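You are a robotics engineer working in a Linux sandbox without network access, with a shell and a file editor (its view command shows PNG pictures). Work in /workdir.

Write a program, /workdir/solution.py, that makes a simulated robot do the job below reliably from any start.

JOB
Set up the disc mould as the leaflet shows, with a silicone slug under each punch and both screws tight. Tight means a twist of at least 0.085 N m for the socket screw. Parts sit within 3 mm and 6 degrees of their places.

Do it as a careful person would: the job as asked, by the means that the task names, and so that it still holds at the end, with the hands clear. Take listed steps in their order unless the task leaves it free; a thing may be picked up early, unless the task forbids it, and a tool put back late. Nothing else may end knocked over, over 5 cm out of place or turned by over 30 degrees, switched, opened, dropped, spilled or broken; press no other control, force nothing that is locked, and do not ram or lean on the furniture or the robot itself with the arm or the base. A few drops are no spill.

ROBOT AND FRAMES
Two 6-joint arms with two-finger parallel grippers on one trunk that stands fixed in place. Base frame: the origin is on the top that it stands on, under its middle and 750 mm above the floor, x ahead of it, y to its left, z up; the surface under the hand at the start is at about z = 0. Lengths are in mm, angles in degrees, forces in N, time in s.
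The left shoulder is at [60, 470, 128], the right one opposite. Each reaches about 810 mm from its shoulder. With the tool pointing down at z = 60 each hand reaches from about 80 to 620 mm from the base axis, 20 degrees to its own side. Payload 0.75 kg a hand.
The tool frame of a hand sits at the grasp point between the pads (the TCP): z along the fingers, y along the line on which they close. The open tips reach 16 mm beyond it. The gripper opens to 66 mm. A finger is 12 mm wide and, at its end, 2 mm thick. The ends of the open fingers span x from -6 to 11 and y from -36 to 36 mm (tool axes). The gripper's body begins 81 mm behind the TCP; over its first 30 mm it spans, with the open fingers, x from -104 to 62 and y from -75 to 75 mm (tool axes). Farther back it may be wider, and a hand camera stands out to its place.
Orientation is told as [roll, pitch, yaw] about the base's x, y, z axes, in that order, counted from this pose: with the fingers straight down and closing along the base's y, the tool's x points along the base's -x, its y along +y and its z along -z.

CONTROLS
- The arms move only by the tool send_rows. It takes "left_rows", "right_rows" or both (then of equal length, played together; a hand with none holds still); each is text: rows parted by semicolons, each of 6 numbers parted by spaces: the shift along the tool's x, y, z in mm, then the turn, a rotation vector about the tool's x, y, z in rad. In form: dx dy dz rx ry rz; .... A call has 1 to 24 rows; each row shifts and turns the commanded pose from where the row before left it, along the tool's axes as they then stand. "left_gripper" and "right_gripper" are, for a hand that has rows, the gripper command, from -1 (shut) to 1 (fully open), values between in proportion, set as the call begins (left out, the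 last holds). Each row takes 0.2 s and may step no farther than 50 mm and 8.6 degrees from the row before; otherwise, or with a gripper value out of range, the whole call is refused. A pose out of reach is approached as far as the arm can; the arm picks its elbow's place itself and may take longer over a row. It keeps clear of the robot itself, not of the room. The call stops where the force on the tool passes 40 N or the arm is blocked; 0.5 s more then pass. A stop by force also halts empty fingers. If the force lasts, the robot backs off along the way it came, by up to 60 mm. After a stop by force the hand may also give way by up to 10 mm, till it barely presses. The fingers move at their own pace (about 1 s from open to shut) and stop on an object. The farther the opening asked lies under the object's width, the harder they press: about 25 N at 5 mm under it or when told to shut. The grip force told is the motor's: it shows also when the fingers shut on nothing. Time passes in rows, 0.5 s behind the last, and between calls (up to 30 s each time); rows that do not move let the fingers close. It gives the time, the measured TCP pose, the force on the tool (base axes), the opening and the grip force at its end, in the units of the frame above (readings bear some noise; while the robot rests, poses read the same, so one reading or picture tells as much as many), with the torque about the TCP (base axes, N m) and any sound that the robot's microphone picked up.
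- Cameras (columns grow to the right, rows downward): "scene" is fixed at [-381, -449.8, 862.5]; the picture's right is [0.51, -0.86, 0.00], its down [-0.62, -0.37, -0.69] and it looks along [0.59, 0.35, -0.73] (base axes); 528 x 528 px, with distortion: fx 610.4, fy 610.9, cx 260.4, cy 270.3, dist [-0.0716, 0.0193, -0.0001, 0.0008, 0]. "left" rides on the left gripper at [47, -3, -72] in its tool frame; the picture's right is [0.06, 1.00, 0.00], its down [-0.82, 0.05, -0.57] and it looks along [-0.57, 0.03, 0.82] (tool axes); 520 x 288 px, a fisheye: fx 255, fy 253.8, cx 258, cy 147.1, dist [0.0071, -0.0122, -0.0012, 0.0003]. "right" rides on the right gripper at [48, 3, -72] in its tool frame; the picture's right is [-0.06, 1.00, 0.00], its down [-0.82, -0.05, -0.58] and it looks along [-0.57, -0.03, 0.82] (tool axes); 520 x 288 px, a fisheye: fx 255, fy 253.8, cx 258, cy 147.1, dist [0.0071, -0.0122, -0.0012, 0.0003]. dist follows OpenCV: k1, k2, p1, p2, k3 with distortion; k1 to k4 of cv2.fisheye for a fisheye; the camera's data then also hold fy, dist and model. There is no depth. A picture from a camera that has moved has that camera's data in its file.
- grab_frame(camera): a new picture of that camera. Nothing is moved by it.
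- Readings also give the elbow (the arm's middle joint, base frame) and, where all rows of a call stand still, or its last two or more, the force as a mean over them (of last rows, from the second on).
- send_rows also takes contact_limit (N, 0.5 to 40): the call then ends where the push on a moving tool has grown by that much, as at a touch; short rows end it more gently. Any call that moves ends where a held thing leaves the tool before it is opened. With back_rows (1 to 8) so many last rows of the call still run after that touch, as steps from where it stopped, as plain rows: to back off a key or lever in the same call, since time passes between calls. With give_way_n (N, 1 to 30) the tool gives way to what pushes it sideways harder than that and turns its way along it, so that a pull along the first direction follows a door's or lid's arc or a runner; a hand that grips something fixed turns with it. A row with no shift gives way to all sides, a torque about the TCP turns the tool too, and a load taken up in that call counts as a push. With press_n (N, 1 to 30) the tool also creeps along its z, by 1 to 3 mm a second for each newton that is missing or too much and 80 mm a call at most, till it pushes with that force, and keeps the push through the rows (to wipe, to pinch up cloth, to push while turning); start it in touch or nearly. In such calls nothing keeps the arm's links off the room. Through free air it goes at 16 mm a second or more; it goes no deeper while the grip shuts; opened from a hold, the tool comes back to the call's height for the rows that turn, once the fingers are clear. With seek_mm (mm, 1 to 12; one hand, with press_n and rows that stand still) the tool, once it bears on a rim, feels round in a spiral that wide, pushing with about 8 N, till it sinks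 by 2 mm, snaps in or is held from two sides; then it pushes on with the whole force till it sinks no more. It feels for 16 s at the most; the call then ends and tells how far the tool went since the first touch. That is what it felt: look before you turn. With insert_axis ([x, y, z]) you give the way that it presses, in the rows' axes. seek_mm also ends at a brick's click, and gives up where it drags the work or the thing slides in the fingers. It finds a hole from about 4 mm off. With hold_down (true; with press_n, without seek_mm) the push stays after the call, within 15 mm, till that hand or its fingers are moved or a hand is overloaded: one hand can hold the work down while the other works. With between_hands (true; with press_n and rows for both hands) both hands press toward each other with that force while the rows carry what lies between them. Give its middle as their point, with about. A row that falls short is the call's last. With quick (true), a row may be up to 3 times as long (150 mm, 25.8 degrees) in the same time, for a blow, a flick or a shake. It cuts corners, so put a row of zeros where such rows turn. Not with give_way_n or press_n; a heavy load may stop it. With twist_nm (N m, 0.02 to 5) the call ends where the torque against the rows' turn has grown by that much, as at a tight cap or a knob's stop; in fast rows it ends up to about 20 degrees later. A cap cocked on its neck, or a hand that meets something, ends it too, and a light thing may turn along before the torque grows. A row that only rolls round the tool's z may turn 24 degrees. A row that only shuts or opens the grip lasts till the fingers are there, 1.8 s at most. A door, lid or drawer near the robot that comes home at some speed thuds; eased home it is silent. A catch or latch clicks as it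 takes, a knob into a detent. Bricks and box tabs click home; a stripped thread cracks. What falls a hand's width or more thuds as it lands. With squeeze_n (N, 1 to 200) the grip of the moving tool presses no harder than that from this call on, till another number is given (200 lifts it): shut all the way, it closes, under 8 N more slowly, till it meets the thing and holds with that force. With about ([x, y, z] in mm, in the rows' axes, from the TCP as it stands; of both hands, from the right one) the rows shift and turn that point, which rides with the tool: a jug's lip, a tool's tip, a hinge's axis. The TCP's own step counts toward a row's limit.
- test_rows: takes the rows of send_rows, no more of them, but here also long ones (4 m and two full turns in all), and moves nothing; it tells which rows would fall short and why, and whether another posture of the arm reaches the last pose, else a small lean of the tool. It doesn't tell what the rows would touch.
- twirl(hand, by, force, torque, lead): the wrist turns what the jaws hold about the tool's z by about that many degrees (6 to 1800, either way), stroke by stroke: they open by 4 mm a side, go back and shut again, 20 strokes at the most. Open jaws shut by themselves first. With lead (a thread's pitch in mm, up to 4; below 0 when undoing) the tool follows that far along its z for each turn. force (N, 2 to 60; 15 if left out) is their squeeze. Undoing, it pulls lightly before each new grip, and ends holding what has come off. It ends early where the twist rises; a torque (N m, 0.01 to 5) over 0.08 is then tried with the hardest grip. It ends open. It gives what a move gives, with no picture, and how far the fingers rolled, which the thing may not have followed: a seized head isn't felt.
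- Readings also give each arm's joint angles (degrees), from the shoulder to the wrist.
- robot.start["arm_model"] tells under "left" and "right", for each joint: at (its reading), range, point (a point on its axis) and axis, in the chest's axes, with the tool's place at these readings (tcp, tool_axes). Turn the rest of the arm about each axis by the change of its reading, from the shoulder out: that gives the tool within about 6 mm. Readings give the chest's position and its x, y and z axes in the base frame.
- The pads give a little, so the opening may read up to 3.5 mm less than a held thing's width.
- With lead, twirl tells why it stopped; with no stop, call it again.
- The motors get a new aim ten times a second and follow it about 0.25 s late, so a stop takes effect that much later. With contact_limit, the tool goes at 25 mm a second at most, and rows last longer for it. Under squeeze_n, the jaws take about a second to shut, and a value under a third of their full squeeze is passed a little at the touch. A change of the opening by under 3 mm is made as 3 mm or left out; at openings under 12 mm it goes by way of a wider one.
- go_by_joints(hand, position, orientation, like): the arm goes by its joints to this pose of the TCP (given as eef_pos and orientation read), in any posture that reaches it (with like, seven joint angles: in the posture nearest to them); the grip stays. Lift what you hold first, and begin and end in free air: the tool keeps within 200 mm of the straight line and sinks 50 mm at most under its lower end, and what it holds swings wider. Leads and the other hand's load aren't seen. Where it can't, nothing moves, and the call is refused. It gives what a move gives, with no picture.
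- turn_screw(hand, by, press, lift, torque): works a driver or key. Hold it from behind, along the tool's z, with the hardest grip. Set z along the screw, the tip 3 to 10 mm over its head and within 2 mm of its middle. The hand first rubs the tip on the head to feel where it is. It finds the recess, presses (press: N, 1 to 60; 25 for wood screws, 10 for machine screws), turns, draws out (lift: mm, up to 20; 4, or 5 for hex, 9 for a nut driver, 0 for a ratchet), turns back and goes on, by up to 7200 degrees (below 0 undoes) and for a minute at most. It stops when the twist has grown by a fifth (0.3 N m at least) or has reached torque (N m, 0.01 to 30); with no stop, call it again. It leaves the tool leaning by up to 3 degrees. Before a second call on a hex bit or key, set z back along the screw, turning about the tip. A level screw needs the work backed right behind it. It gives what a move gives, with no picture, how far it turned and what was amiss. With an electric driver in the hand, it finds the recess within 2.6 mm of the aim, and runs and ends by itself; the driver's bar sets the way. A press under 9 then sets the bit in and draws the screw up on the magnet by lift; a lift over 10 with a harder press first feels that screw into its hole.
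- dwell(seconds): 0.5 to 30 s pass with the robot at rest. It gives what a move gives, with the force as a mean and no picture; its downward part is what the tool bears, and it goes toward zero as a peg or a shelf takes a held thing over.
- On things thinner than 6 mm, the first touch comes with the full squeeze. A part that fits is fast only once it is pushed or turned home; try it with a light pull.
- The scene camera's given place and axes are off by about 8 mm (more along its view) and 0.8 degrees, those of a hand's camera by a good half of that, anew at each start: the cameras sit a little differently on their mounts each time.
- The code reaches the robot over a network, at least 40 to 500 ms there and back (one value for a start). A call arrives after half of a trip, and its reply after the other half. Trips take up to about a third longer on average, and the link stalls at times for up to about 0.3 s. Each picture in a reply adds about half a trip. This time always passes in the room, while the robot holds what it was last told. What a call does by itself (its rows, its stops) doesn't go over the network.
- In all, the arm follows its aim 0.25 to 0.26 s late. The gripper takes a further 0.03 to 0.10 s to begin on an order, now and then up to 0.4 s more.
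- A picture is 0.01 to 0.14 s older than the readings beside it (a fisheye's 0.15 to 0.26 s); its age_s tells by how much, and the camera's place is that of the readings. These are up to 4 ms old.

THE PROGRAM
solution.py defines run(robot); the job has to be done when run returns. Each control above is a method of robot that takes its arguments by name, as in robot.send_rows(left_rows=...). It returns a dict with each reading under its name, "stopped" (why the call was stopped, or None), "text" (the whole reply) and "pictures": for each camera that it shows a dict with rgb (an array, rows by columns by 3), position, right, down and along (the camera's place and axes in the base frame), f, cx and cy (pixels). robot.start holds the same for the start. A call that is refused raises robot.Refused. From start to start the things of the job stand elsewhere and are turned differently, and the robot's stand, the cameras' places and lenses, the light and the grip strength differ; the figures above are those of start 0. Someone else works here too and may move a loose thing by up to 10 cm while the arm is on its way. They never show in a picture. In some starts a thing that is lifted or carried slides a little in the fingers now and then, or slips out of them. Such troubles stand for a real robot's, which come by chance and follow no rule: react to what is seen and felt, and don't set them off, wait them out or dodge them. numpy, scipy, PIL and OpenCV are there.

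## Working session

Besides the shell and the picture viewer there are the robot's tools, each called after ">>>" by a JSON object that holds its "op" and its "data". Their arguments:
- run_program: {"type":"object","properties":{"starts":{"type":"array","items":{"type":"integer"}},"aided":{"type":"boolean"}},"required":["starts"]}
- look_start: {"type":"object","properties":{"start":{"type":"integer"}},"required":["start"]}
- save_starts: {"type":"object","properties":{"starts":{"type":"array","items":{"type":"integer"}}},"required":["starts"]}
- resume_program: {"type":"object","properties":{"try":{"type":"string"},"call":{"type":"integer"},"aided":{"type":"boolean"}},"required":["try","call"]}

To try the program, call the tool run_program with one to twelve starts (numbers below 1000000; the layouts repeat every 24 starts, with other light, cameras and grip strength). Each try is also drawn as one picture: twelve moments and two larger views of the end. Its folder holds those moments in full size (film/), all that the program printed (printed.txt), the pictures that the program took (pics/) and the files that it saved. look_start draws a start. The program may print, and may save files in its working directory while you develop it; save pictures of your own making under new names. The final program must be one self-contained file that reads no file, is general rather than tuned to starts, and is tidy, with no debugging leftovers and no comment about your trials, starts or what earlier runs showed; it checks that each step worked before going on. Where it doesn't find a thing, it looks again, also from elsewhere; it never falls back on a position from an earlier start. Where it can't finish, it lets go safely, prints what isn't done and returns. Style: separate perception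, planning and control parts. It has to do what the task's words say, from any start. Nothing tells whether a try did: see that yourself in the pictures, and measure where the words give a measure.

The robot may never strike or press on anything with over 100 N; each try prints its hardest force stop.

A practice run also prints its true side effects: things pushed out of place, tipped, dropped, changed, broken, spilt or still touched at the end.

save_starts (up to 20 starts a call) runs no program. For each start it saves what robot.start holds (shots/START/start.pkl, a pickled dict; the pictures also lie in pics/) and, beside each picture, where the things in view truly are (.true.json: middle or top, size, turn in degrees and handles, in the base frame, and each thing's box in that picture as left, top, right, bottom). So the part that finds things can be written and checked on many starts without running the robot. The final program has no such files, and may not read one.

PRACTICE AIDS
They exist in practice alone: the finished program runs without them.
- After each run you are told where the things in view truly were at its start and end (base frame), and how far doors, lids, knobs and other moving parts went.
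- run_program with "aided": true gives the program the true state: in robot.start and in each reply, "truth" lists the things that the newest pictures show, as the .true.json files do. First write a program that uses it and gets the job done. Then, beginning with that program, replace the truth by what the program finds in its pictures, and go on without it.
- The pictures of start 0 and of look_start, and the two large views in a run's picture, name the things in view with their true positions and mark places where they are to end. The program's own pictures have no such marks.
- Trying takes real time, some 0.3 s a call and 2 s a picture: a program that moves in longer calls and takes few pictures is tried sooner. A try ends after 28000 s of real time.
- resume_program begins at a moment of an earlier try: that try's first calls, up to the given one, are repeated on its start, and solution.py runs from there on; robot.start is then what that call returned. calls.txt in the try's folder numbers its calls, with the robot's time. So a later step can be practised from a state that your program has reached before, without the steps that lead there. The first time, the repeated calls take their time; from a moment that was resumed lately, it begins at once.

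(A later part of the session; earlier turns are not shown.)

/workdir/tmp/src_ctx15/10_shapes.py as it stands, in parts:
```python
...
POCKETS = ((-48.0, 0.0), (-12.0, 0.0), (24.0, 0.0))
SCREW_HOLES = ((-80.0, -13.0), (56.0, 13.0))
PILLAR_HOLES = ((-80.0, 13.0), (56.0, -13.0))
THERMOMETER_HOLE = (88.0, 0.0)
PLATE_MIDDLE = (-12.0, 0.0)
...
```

>>> {"op": "run_program", "data": {"starts": [151,160,161,162,163,164,165,166,167,168,169,170], "aided": false}}

```text
start 151: the program ran to its end; ended at 2397 s after 1432 calls; force stops 0; side effects: none; picture: runs/053_start151/film.png
truly, at the start (base frame, mm): mould bolster middle [140.0, -82.0, 14.0], turned -120.0 degrees; cavity insert middle [14.0, 95.0, 20.0], turned -124.0 degrees; silicone slug middle [254.0, -186.0, 6.0], turned -66.0 degrees; brass punch middle [248.0, -231.0, 14.0], turned -86.0 degrees; cavity insert middle [46.0, 185.0, 20.0], turned -81.0 degrees; silicone slug middle [152.0, -228.0, 6.0], turned -79.0 degrees; brass punch middle [109.0, -250.0, 14.0], turned -119.0 degrees; cavity insert middle [38.0, 246.0, 20.0], turned -102.0 degrees; silicone slug middle [150.0, -273.0, 6.0], turned -85.0 degrees; brass punch middle [113.0, -343.0, 14.0], turned -99.0 degrees; retainer plate middle [130.0, 151.0, 6.0], turned -104.0 degrees; press plate middle [233.0, 231.0, 6.0], turned -99.0 degrees; guide pillar middle [312.0, -306.0, 44.0], turned -88.0 degrees; guide pillar middle [314.0, -356.0, 44.0], turned -88.0 degrees; stem thermometer middle [316.0, -414.0, 28.0], turned -88.0 degrees; socket screw middle [308.0, -216.0, 26.0], turned -88.0 degrees
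truly, at the end (base frame, mm): mould bolster middle [140.0, -81.0, 14.0], turned -120.0 degrees; cavity insert middle [165.0, -40.0, 30.0], turned -151.0 degrees; cavity insert middle [128.0, -102.0, 30.0], turned -59.0 degrees; cavity insert middle [146.0, -71.0, 30.0], turned -102.0 degrees; retainer plate middle [147.0, -72.0, 34.0], turned -120.0 degrees; press plate middle [146.0, -72.0, 74.0], turned -121.0 degrees; guide pillar middle [192.0, -19.0, 50.0], turned -96.0 degrees; guide pillar middle [101.0, -124.0, 50.0], turned -77.0 degrees; stem thermometer middle [96.0, -156.0, 34.0], turned -44.0 degrees; socket screw middle [169.0, -6.0, 33.0], turned -81.0 degrees; socket screw middle [123.0, -136.0, 33.0], turned -81.0 degrees; pin holder middle [312.0, -316.0, 13.0], turned -88.0 degrees; key rest middle [43.0, -282.0, 8.0], turned -80.0 degrees; hex key middle [39.0, -262.0, 19.0], turned -80.0 degrees; leaflet middle [442.0, 71.0, 133.0], turned -80.0 degrees
The mould is set up.

start 160: the program ran to its end; ended at 1919 s after 1233 calls; force stops 0; side effects: none; picture: runs/053_start160/film.png
truly, at the start (base frame, mm): mould bolster middle [209.0, 2.0, 14.0], turned -79.0 degrees; cavity insert middle [9.0, 98.0, 20.0], turned -102.0 degrees; silicone slug middle [197.0, -195.0, 6.0], turned -104.0 degrees; brass punch middle [29.0, -103.0, 14.0], turned -80.0 degrees; cavity insert middle [39.0, 185.0, 20.0], turned -119.0 degrees; silicone slug middle [189.0, -234.0, 6.0], turned -118.0 degrees; brass punch middle [127.0, -169.0, 14.0], turned -84.0 degrees; cavity insert middle [141.0, 330.0, 20.0], turned -78.0 degrees; silicone slug middle [240.0, -178.0, 6.0], turned -81.0 degrees; brass punch middle [137.0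, -336.0, 14.0], turned -61.0 degrees; retainer plate middle [116.0, 159.0, 6.0], turned -89.0 degrees; press plate middle [283.0, 241.0, 6.0], turned -121.0 degrees; guide pillar middle [298.0, -167.0, 44.0], turned -90.0 degrees; guide pillar middle [298.0, -217.0, 44.0], turned -90.0 degrees; stem thermometer middle [298.0, -275.0, 28.0], turned -90.0 degrees; socket screw middle [298.0, -77.0, 26.0], turned -90.0 degrees
truly, at the end (base frame, mm): mould bolster middle [210.0, 2.0, 14.0], turned -79.0 degrees; retainer plate middle [208.0, 14.0, 34.0], turned -78.0 degrees; press plate middle [208.0, 13.0, 74.0], turned -79.0 degrees; guide pillar middle [209.0, -55.0, 50.0], turned -66.0 degrees; guide pillar middle [208.0, 83.0, 50.0], turned -77.0 degrees; stem thermometer middle [227.0, -83.0, 34.0], turned -34.0 degrees; pin holder middle [298.0, -177.0, 13.0], turned -90.0 degrees; key rest middle [57.0, -249.0, 8.0], turned -64.0 degrees; hex key middle [48.0, -231.0, 19.0], turned -64.0 degrees; stock carton middle [547.0, 461.0, 50.0], turned -93.0 degrees; leaflet middle [495.0, 54.0, 133.0], turned -81.0 degrees
The mould is set up.

start 161: the program ran to its end; ended at 2437 s after 1449 calls; force stops 0; side effects: none; picture: runs/053_start161/film.png
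truly, at the start (base frame, mm): mould bolster middle [179.0, -46.0, 14.0], turned -68.0 degrees; cavity insert middle [77.0, 105.0, 20.0], turned -96.0 degrees; silicone slug middle [180.0, -187.0, 6.0], turned -82.0 degrees; brass punch middle [72.0, -250.0, 14.0], turned -91.0 degrees; cavity insert middle [18.0, 143.0, 20.0], turned -76.0 degrees; silicone slug middle [115.0, -242.0, 6.0], turned -63.0 degrees; brass punch middle [138.0, -182.0, 14.0], turned -74.0 degrees; cavity insert middle [12.0, 262.0, 20.0], turned -111.0 degrees; silicone slug middle [109.0, -301.0, 6.0], turned -113.0 degrees; brass punch middle [155.0, -287.0, 14.0], turned -88.0 degrees; retainer plate middle [168.0, 206.0, 6.0], turned -109.0 degrees; press plate middle [276.0, 190.0, 6.0], turned -92.0 degrees; guide pillar middle [285.0, -285.0, 44.0], turned -96.0 degrees; guide pillar middle [279.0, -334.0, 44.0], turned -96.0 degrees; stem thermometer middle [273.0, -392.0, 28.0], turned -96.0 degrees; socket screw middle [294.0, -195.0, 26.0], turned -96.0 degrees
truly, at the end (base frame, mm): mould bolster middle [179.0, -46.0, 14.0], turned -68.0 degrees; retainer plate middle [175.0, -35.0, 34.0], turned -69.0 degrees; press plate middle [176.0, -34.0, 74.0], turned -69.0 degrees; guide pillar middle [162.0, 33.0, 50.0], turned -57.0 degrees; guide pillar middle [187.0, -103.0, 50.0], turned -35.0 degrees; stem thermometer middle [212.0, -127.0, 34.0], turned -33.0 degrees; socket screw middle [137.0, 24.0, 33.0], turned -71.0 degrees; pin holder middle [284.0, -295.0, 13.0], turned -96.0 degrees; key rest middle [3.0, -286.0, 8.0], turned -71.0 degrees; leaflet middle [475.0, -88.0, 133.0], turned -80.0 degrees; hex key middle [-4.0, -267.0, 19.0], turned -71.0 degrees
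The mould is set up.

start 162: the program ran to its end; ended at 2075 s after 1433 calls; force stops 0; side effects: none; picture: runs/053_start162/film.png
truly, at the start (base frame, mm): mould bolster middle [164.0, 2.0, 14.0], turned -77.0 degrees; cavity insert middle [53.0, 135.0, 20.0], turned -109.0 degrees; silicone slug middle [137.0, -148.0, 6.0], turned -93.0 degrees; brass punch middle [78.0, -52.0, 14.0], turned -99.0 degrees; cavity insert middle [0.0, 231.0, 20.0], turned -119.0 degrees; silicone slug middle [137.0, -195.0, 6.0], turned -120.0 degrees; brass punch middle [43.0, -217.0, 14.0], turned -94.0 degrees; cavity insert middle [-57.0, 239.0, 20.0], turned -94.0 degrees; silicone slug middle [179.0, -324.0, 6.0], turned -98.0 degrees; brass punch middle [79.0, -314.0, 14.0], turned -93.0 degrees; retainer plate middle [80.0, 268.0, 6.0], turned -95.0 degrees; press plate middle [211.0, 266.0, 6.0], turned -106.0 degrees; guide pillar middle [243.0, -263.0, 44.0], turned -92.0 degrees; guide pillar middle [241.0, -313.0, 44.0], turned -92.0 degrees; stem thermometer middle [240.0, -371.0, 28.0], turned -92.0 degrees; socket screw middle [246.0, -173.0, 26.0], turned -92.0 degrees
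truly, at the end (base frame, mm): mould bolster middle [164.0, 2.0, 14.0], turned -77.0 degrees; retainer plate middle [162.0, 14.0, 34.0], turned -77.0 degrees; press plate middle [162.0, 14.0, 74.0], turned -77.0 degrees; guide pillar middle [159.0, 83.0, 50.0], turned -63.0 degrees; guide pillar middle [164.0, -55.0, 50.0], turned -72.0 degrees; stem thermometer middle [185.0, -83.0, 34.0], turned -65.0 degrees; pin holder middle [242.0, -273.0, 13.0], turned -92.0 degrees; leaflet middle [410.0, 132.0, 133.0], turned -92.0 degrees; stock carton middle [497.0, 461.0, 50.0], turned -93.0 degrees; key rest middle [-38.0, -199.0, 8.0], turned -108.0 degrees; hex key middle [-31.0, -180.0, 19.0], turned -108.0 degrees
The mould is set up.

start 163: the program ran to its end; ended at 1540 s after 1224 calls; force stops 0; side effects: none; picture: runs/053_start163/film.png
truly, at the start (base frame, mm): mould bolster middle [161.0, -43.0, 14.0], turned -74.0 degrees; cavity insert middle [-3.0, 111.0, 20.0], turned -126.0 degrees; silicone slug middle [271.0, -154.0, 6.0], turned -58.0 degrees; brass punch middle [136.0, -179.0, 14.0], turned -110.0 degrees; cavity insert middle [64.0, 136.0, 20.0], turned -81.0 degrees; silicone slug middle [186.0, -173.0, 6.0], turned -92.0 degrees; brass punch middle [74.0, -285.0, 14.0], turned -57.0 degrees; cavity insert middle [71.0, 256.0, 20.0], turned -117.0 degrees; silicone slug middle [152.0, -359.0, 6.0], turned -108.0 degrees; brass punch middle [77.0, -342.0, 14.0], turned -74.0 degrees; retainer plate middle [160.0, 186.0, 6.0], turned -72.0 degrees; press plate middle [349.0, 59.0, 6.0], turned -90.0 degrees; guide pillar middle [285.0, -323.0, 44.0], turned -78.0 degrees; guide pillar middle [296.0, -372.0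, 44.0], turned -78.0 degrees; stem thermometer middle [307.0, -429.0, 28.0], turned -78.0 degrees; socket screw middle [267.0, -235.0, 26.0], turned -78.0 degrees
truly, at the end (base frame, mm): mould bolster middle [162.0, -41.0, 14.0], turned -74.0 degrees; retainer plate middle [159.0, -29.0, 34.0], turned -74.0 degrees; press plate middle [159.0, -29.0, 74.0], turned -74.0 degrees; guide pillar middle [153.0, 40.0, 50.0], turned -69.0 degrees; guide pillar middle [165.0, -98.0, 50.0], turned -29.0 degrees; stem thermometer middle [187.0, -126.0, 34.0], turned 13.0 degrees; pin holder middle [288.0, -333.0, 13.0], turned -78.0 degrees; stock carton middle [547.0, 411.0, 50.0], turned -93.0 degrees; key rest middle [10.0, -185.0, 8.0], turned -112.0 degrees; hex key middle [17.0, -166.0, 19.0], turned -112.0 degrees; leaflet middle [498.0, 46.0, 133.0], turned -93.0 degrees
The mould is set up.

start 164: the program ran to its end; ended at 1997 s after 1428 calls; force stops 0; side effects: none; picture: runs/053_start164/film.png
truly, at the start (base frame, mm): mould bolster middle [191.0, -20.0, 14.0], turned -66.0 degrees; cavity insert middle [27.0, 81.0, 20.0], turned -69.0 degrees; silicone slug middle [149.0, -156.0, 6.0], turned -124.0 degrees; brass punch middle [119.0, -217.0, 14.0], turned -94.0 degrees; cavity insert middle [-2.0, 184.0, 20.0], turned -114.0 degrees; silicone slug middle [169.0, -264.0, 6.0], turned -95.0 degrees; brass punch middle [45.0, -286.0, 14.0], turned -78.0 degrees; cavity insert middle [-21.0, 240.0, 20.0], turned -87.0 degrees; silicone slug middle [173.0, -360.0, 6.0], turned -59.0 degrees; brass punch middle [90.0, -263.0, 14.0], turned -97.0 degrees; retainer plate middle [131.0, 230.0, 6.0], turned -86.0 degrees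; press plate middle [279.0, 207.0, 6.0], turned -80.0 degrees; guide pillar middle [282.0, -307.0, 44.0], turned -102.0 degrees; guide pillar middle [271.0, -356.0, 44.0], turned -102.0 degrees; stem thermometer middle [259.0, -413.0, 28.0], turned -102.0 degrees; socket screw middle [301.0, -219.0, 26.0], turned -102.0 degrees
truly, at the end (base frame, mm): mould bolster middle [191.0, -19.0, 14.0], turned -66.0 degrees; retainer plate middle [187.0, -9.0, 34.0], turned -65.0 degrees; press plate middle [186.0, -8.0, 74.0], turned -66.0 degrees; guide pillar middle [170.0, 59.0, 50.0], turned -62.0 degrees; guide pillar middle [202.0, -76.0, 50.0], turned -48.0 degrees; stem thermometer middle [227.0, -100.0, 34.0], turned -18.0 degrees; socket screw middle [147.0, 48.0, 33.0], turned -85.0 degrees; pin holder middle [279.0, -317.0, 13.0], turned -102.0 degrees; leaflet middle [464.0, -118.0, 133.0], turned -89.0 degrees; key rest middle [38.0, -194.0, 8.0], turned -65.0 degrees; hex key middle [30.0, -175.0, 19.0], turned -65.0 degrees
The mould is set up.

start 165: the program ran to its end; ended at 1605 s after 1121 calls; force stops 0; side effects: none; picture: runs/053_start165/film.png
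truly, at the start (base frame, mm): mould bolster middle [165.0, 15.0, 14.0], turned -63.0 degrees; cavity insert middle [53.0, 69.0, 20.0], turned -68.0 degrees; silicone slug middle [330.0, -107.0, 6.0], turned -63.0 degrees; brass punch middle [29.0, -80.0, 14.0], turned -53.0 degrees; silicone slug middle [161.0, -269.0, 6.0], turned -105.0 degrees; brass punch middle [35.0, -181.0, 14.0], turned -65.0 degrees; cavity insert middle [-8.0, 318.0, 20.0], turned -53.0 degrees; silicone slug middle [183.0, -157.0, 6.0], turned -57.0 degrees; brass punch middle [94.0, -175.0, 14.0], turned -114.0 degrees; retainer plate middle [152.0, 227.0, 6.0], turned -85.0 degrees; press plate middle [256.0, 264.0, 6.0], turned -80.0 degrees; guide pillar middle [295.0, -255.0, 44.0], turned -104.0 degrees; guide pillar middle [283.0, -303.0, 44.0], turned -104.0 degrees; stem thermometer middle [268.0, -360.0, 28.0], turned -104.0 degrees; socket screw middle [317.0, -168.0, 26.0], turned -104.0 degrees; socket screw middle [307.0, -208.0, 26.0], turned -104.0 degrees
truly, at the end (base frame, mm): mould bolster middle [165.0, 15.0, 14.0], turned -63.0 degrees; retainer plate middle [160.0, 26.0, 34.0], turned -63.0 degrees; press plate middle [160.0, 25.0, 74.0], turned -63.0 degrees; guide pillar middle [141.0, 92.0, 50.0], turned -61.0 degrees; guide pillar middle [179.0, -41.0, 50.0], turned -48.0 degrees; stem thermometer middle [205.0, -62.0, 34.0], turned -49.0 degrees; pin holder middle [292.0, -265.0, 13.0], turned -104.0 degrees; hex key middle [69.0, -268.0, 19.0], turned -107.0 degrees; key rest middle [64.0, -287.0, 8.0], turned -107.0 degrees; stock carton middle [547.0, 461.0, 50.0], turned -93.0 degrees; leaflet middle [467.0, -15.0, 133.0], turned -89.0 degrees
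The mould is set up.

start 166: the program ran to its end; ended at 2010 s after 1403 calls; force stops 0; side effects: none; picture: runs/053_start166/film.png
truly, at the start (base frame, mm): mould bolster middle [155.0, -55.0, 14.0], turned -115.0 degrees; cavity insert middle [80.0, 103.0, 20.0], turned -56.0 degrees; silicone slug middle [247.0, -195.0, 6.0], turned -78.0 degrees; brass punch middle [47.0, -137.0, 14.0], turned -117.0 degrees; cavity insert middle [9.0, 187.0, 20.0], turned -114.0 degrees; silicone slug middle [251.0, -295.0, 6.0], turned -52.0 degrees; brass punch middle [146.0, -249.0, 14.0], turned -111.0 degrees; cavity insert middle [13.0, 277.0, 20.0], turned -119.0 degrees; silicone slug middle [195.0, -382.0, 6.0], turned -83.0 degrees; brass punch middle [146.0, -347.0, 14.0], turned -58.0 degrees; retainer plate middle [150.0, 147.0, 6.0], turned -93.0 degrees; press plate middle [315.0, 110.0, 6.0], turned -81.0 degrees; guide pillar middle [320.0, -290.0, 44.0], turned -84.0 degrees; guide pillar middle [325.0, -340.0, 44.0], turned -84.0 degrees; stem thermometer middle [331.0, -398.0, 28.0], turned -84.0 degrees; socket screw middle [312.0, -201.0, 26.0], turned -84.0 degrees
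truly, at the end (base frame, mm): mould bolster middle [156.0, -55.0, 14.0], turned -115.0 degrees; cavity insert middle [177.0, -11.0, 30.0], turned -49.0 degrees; cavity insert middle [145.0, -77.0, 30.0], turned -100.0 degrees; cavity insert middle [161.0, -44.0, 30.0], turned -103.0 degrees; retainer plate middle [161.0, -44.0, 34.0], turned -116.0 degrees; press plate middle [162.0, -44.0, 74.0], turned -115.0 degrees; guide pillar middle [202.0, 12.0, 50.0], turned -95.0 degrees; guide pillar middle [120.0, -100.0, 50.0], turned -65.0 degrees; stem thermometer middle [119.0, -134.0, 34.0], turned -35.0 degrees; socket screw middle [143.0, -111.0, 33.0], turned -91.0 degrees; pin holder middle [321.0, -300.0, 13.0], turned -84.0 degrees; key rest middle [29.0, -299.0, 8.0], turned -86.0 degrees; hex key middle [28.0, -279.0, 19.0], turned -86.0 degrees; stock carton middle [547.0, 411.0, 50.0], turned -93.0 degrees; leaflet middle [498.0, 33.0, 133.0], turned -86.0 degrees
The mould is set up.

start 167: the program ran to its end; ended at 2217 s after 1604 calls; force stops 0; side effects: none; picture: runs/053_start167/film.png
truly, at the start (base frame, mm): mould bolster middle [208.0, -33.0, 14.0], turned -88.0 degrees; cavity insert middle [18.0, 98.0, 20.0], turned -65.0 degrees; silicone slug middle [159.0, -245.0, 6.0], turned -114.0 degrees; brass punch middle [118.0, -168.0, 14.0], turned -95.0 degrees; cavity insert middle [115.0, 62.0, 20.0], turned -119.0 degrees; silicone slug middle [204.0, -210.0, 6.0], turned -71.0 degrees; brass punch middle [2.0, -283.0, 14.0], turned -109.0 degrees; cavity insert middle [68.0, 301.0, 20.0], turned -85.0 degrees; silicone slug middle [164.0, -367.0, 6.0], turned -69.0 degrees; brass punch middle [141.0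, -322.0, 14.0], turned -123.0 degrees; retainer plate middle [162.0, 195.0, 6.0], turned -85.0 degrees; press plate middle [303.0, 137.0, 6.0], turned -90.0 degrees; guide pillar middle [272.0, -294.0, 44.0], turned -83.0 degrees; guide pillar middle [278.0, -344.0, 44.0], turned -83.0 degrees; stem thermometer middle [285.0, -401.0, 28.0], turned -83.0 degrees; socket screw middle [262.0, -205.0, 26.0], turned -83.0 degrees
truly, at the end (base frame, mm): mould bolster middle [208.0, -33.0, 14.0], turned -88.0 degrees; retainer plate middle [207.0, -21.0, 34.0], turned -88.0 degrees; press plate middle [208.0, -20.0, 74.0], turned -88.0 degrees; guide pillar middle [219.0, 47.0, 50.0], turned -70.0 degrees; guide pillar middle [197.0, -89.0, 50.0], turned -36.0 degrees; stem thermometer middle [211.0, -120.0, 34.0], turned -17.0 degrees; pin holder middle [273.0, -304.0, 13.0], turned -83.0 degrees; key rest middle [68.0, -284.0, 8.0], turned -78.0 degrees; hex key middle [64.0, -265.0, 19.0], turned -78.0 degrees; stock carton middle [547.0, 411.0, 50.0], turned -93.0 degrees; leaflet middle [486.0, 38.0, 133.0], turned -101.0 degrees
Not confirmed: the screw at (-80.0, -13.0) is down, but the fingers slip short of its twist.
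The mould is set up.

start 168: the program ran to its end; ended at 1519 s after 1166 calls; force stops 0; side effects: none; picture: runs/053_start168/film.png
truly, at the start (base frame, mm): mould bolster middle [206.0, -31.0, 14.0], turned -53.0 degrees; cavity insert middle [71.0, 119.0, 20.0], turned -108.0 degrees; silicone slug middle [161.0, -240.0, 6.0], turned -119.0 degrees; brass punch middle [105.0, -194.0, 14.0], turned -66.0 degrees; cavity insert middle [74.0, 179.0, 20.0], turned -61.0 degrees; silicone slug middle [193.0, -302.0, 6.0], turned -57.0 degrees; brass punch middle [99.0, -280.0, 14.0], turned -79.0 degrees; cavity insert middle [108.0, 298.0, 20.0], turned -103.0 degrees; silicone slug middle [179.0, -339.0, 6.0], turned -87.0 degrees; brass punch middle [178.0, -400.0, 14.0], turned -81.0 degrees; retainer plate middle [176.0, 216.0, 6.0], turned -89.0 degrees; press plate middle [280.0, 218.0, 6.0], turned -115.0 degrees; guide pillar middle [257.0, -312.0, 44.0], turned -88.0 degrees; guide pillar middle [259.0, -362.0, 44.0], turned -88.0 degrees; stem thermometer middle [261.0, -420.0, 28.0], turned -88.0 degrees; socket screw middle [253.0, -223.0, 26.0], turned -88.0 degrees
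truly, at the end (base frame, mm): mould bolster middle [206.0, -31.0, 14.0], turned -53.0 degrees; retainer plate middle [199.0, -22.0, 34.0], turned -53.0 degrees; press plate middle [200.0, -21.0, 74.0], turned -53.0 degrees; guide pillar middle [169.0, 41.0, 50.0], turned -37.0 degrees; guide pillar middle [230.0, -84.0, 50.0], turned -47.0 degrees; stem thermometer middle [259.0, -101.0, 34.0], turned 23.0 degrees; socket screw middle [148.0, 26.0, 33.0], turned -66.0 degrees; pin holder middle [257.0, -322.0, 13.0], turned -88.0 degrees; leaflet middle [440.0, -163.0, 133.0], turned -97.0 degrees; key rest middle [30.0, -193.0, 8.0], turned -83.0 degrees; hex key middle [28.0, -173.0, 19.0], turned -83.0 degrees
The mould is set up.

start 169: the program ran to its end; ended at 1625 s after 1213 calls; force stops 0; side effects: none; picture: runs/053_start169/film.png
truly, at the start (base frame, mm): mould bolster middle [148.0, -19.0, 14.0], turned -93.0 degrees; cavity insert middle [8.0, 84.0, 20.0], turned -85.0 degrees; silicone slug middle [157.0, -190.0, 6.0], turned -99.0 degrees; cavity insert middle [-27.0, 186.0, 20.0], turned -94.0 degrees; silicone slug middle [218.0, -118.0, 6.0], turned -94.0 degrees; brass punch middle [92.0, -222.0, 14.0], turned -58.0 degrees; cavity insert middle [72.0, 352.0, 20.0], turned -115.0 degrees; silicone slug middle [146.0, -276.0, 6.0], turned -98.0 degrees; brass punch middle [78.0, -315.0, 14.0], turned -102.0 degrees; retainer plate middle [86.0, 232.0, 6.0], turned -106.0 degrees; press plate middle [195.0, 223.0, 6.0], turned -107.0 degrees; guide pillar middle [221.0, -258.0, 44.0], turned -94.0 degrees; guide pillar middle [217.0, -308.0, 44.0], turned -94.0 degrees; stem thermometer middle [213.0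, -366.0, 28.0], turned -94.0 degrees; socket screw middle [227.0, -169.0, 26.0], turned -94.0 degrees; socket screw middle [224.0, -210.0, 26.0], turned -94.0 degrees
truly, at the end (base frame, mm): mould bolster middle [148.0, -19.0, 14.0], turned -93.0 degrees; cavity insert middle [149.0, -8.0, 30.0], turned -31.0 degrees; cavity insert middle [147.0, -44.0, 30.0], turned -65.0 degrees; cavity insert middle [151.0, 28.0, 30.0], turned -121.0 degrees; retainer plate middle [149.0, -8.0, 34.0], turned -93.0 degrees; press plate middle [149.0, -7.0, 74.0], turned -93.0 degrees; guide pillar middle [166.0, 60.0, 50.0], turned -118.0 degrees; guide pillar middle [132.0, -75.0, 50.0], turned -71.0 degrees; stem thermometer middle [144.0, -106.0, 34.0], turned -112.0 degrees; socket screw middle [140.0, 61.0, 33.0], turned -82.0 degrees; socket screw middle [158.0, -76.0, 33.0], turned -101.0 degrees; pin holder middle [220.0, -268.0, 13.0], turned -94.0 degrees; leaflet middle [384.0, 117.0, 133.0], turned -91.0 degrees; key rest middle [-10.0, -215.0, 8.0], turned -110.0 degrees; hex key middle [-3.0, -196.0, 19.0], turned -110.0 degrees
The mould is set up.

start 170: the program ran to its end; ended at 1661 s after 1134 calls; force stops 0; side effects: none; picture: runs/053_start170/film.png
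truly, at the start (base frame, mm): mould bolster middle [136.0, -58.0, 14.0], turned -81.0 degrees; cavity insert middle [29.0, 103.0, 20.0], turned -113.0 degrees; silicone slug middle [322.0, -92.0, 6.0], turned -83.0 degrees; brass punch middle [132.0, -233.0, 14.0], turned -115.0 degrees; cavity insert middle [61.0, 173.0, 20.0], turned -102.0 degrees; silicone slug middle [193.0, -267.0, 6.0], turned -107.0 degrees; brass punch middle [151.0, -295.0, 14.0], turned -96.0 degrees; cavity insert middle [3.0, 203.0, 20.0], turned -97.0 degrees; silicone slug middle [177.0, -344.0, 6.0], turned -75.0 degrees; brass punch middle [104.0, -317.0, 14.0], turned -90.0 degrees; retainer plate middle [156.0, 231.0, 6.0], turned -65.0 degrees; press plate middle [285.0, 152.0, 6.0], turned -86.0 degrees; guide pillar middle [296.0, -321.0, 44.0], turned -77.0 degrees; guide pillar middle [308.0, -370.0, 44.0], turned -77.0 degrees; stem thermometer middle [321.0, -427.0, 28.0], turned -77.0 degrees; socket screw middle [275.0, -234.0, 26.0], turned -77.0 degrees
truly, at the end (base frame, mm): mould bolster middle [136.0, -57.0, 14.0], turned -81.0 degrees; retainer plate middle [134.0, -46.0, 34.0], turned -81.0 degrees; press plate middle [135.0, -46.0, 74.0], turned -81.0 degrees; guide pillar middle [137.0, 24.0, 50.0], turned -66.0 degrees; guide pillar middle [132.0, -115.0, 50.0], turned -22.0 degrees; stem thermometer middle [150.0, -145.0, 34.0], turned 6.0 degrees; pin holder middle [298.0, -331.0, 13.0], turned -77.0 degrees; key rest middle [29.0, -247.0, 8.0], turned -57.0 degrees; hex key middle [18.0, -230.0, 19.0], turned -57.0 degrees; leaflet middle [495.0, 7.0, 133.0], turned -87.0 degrees
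The mould is set up.
```

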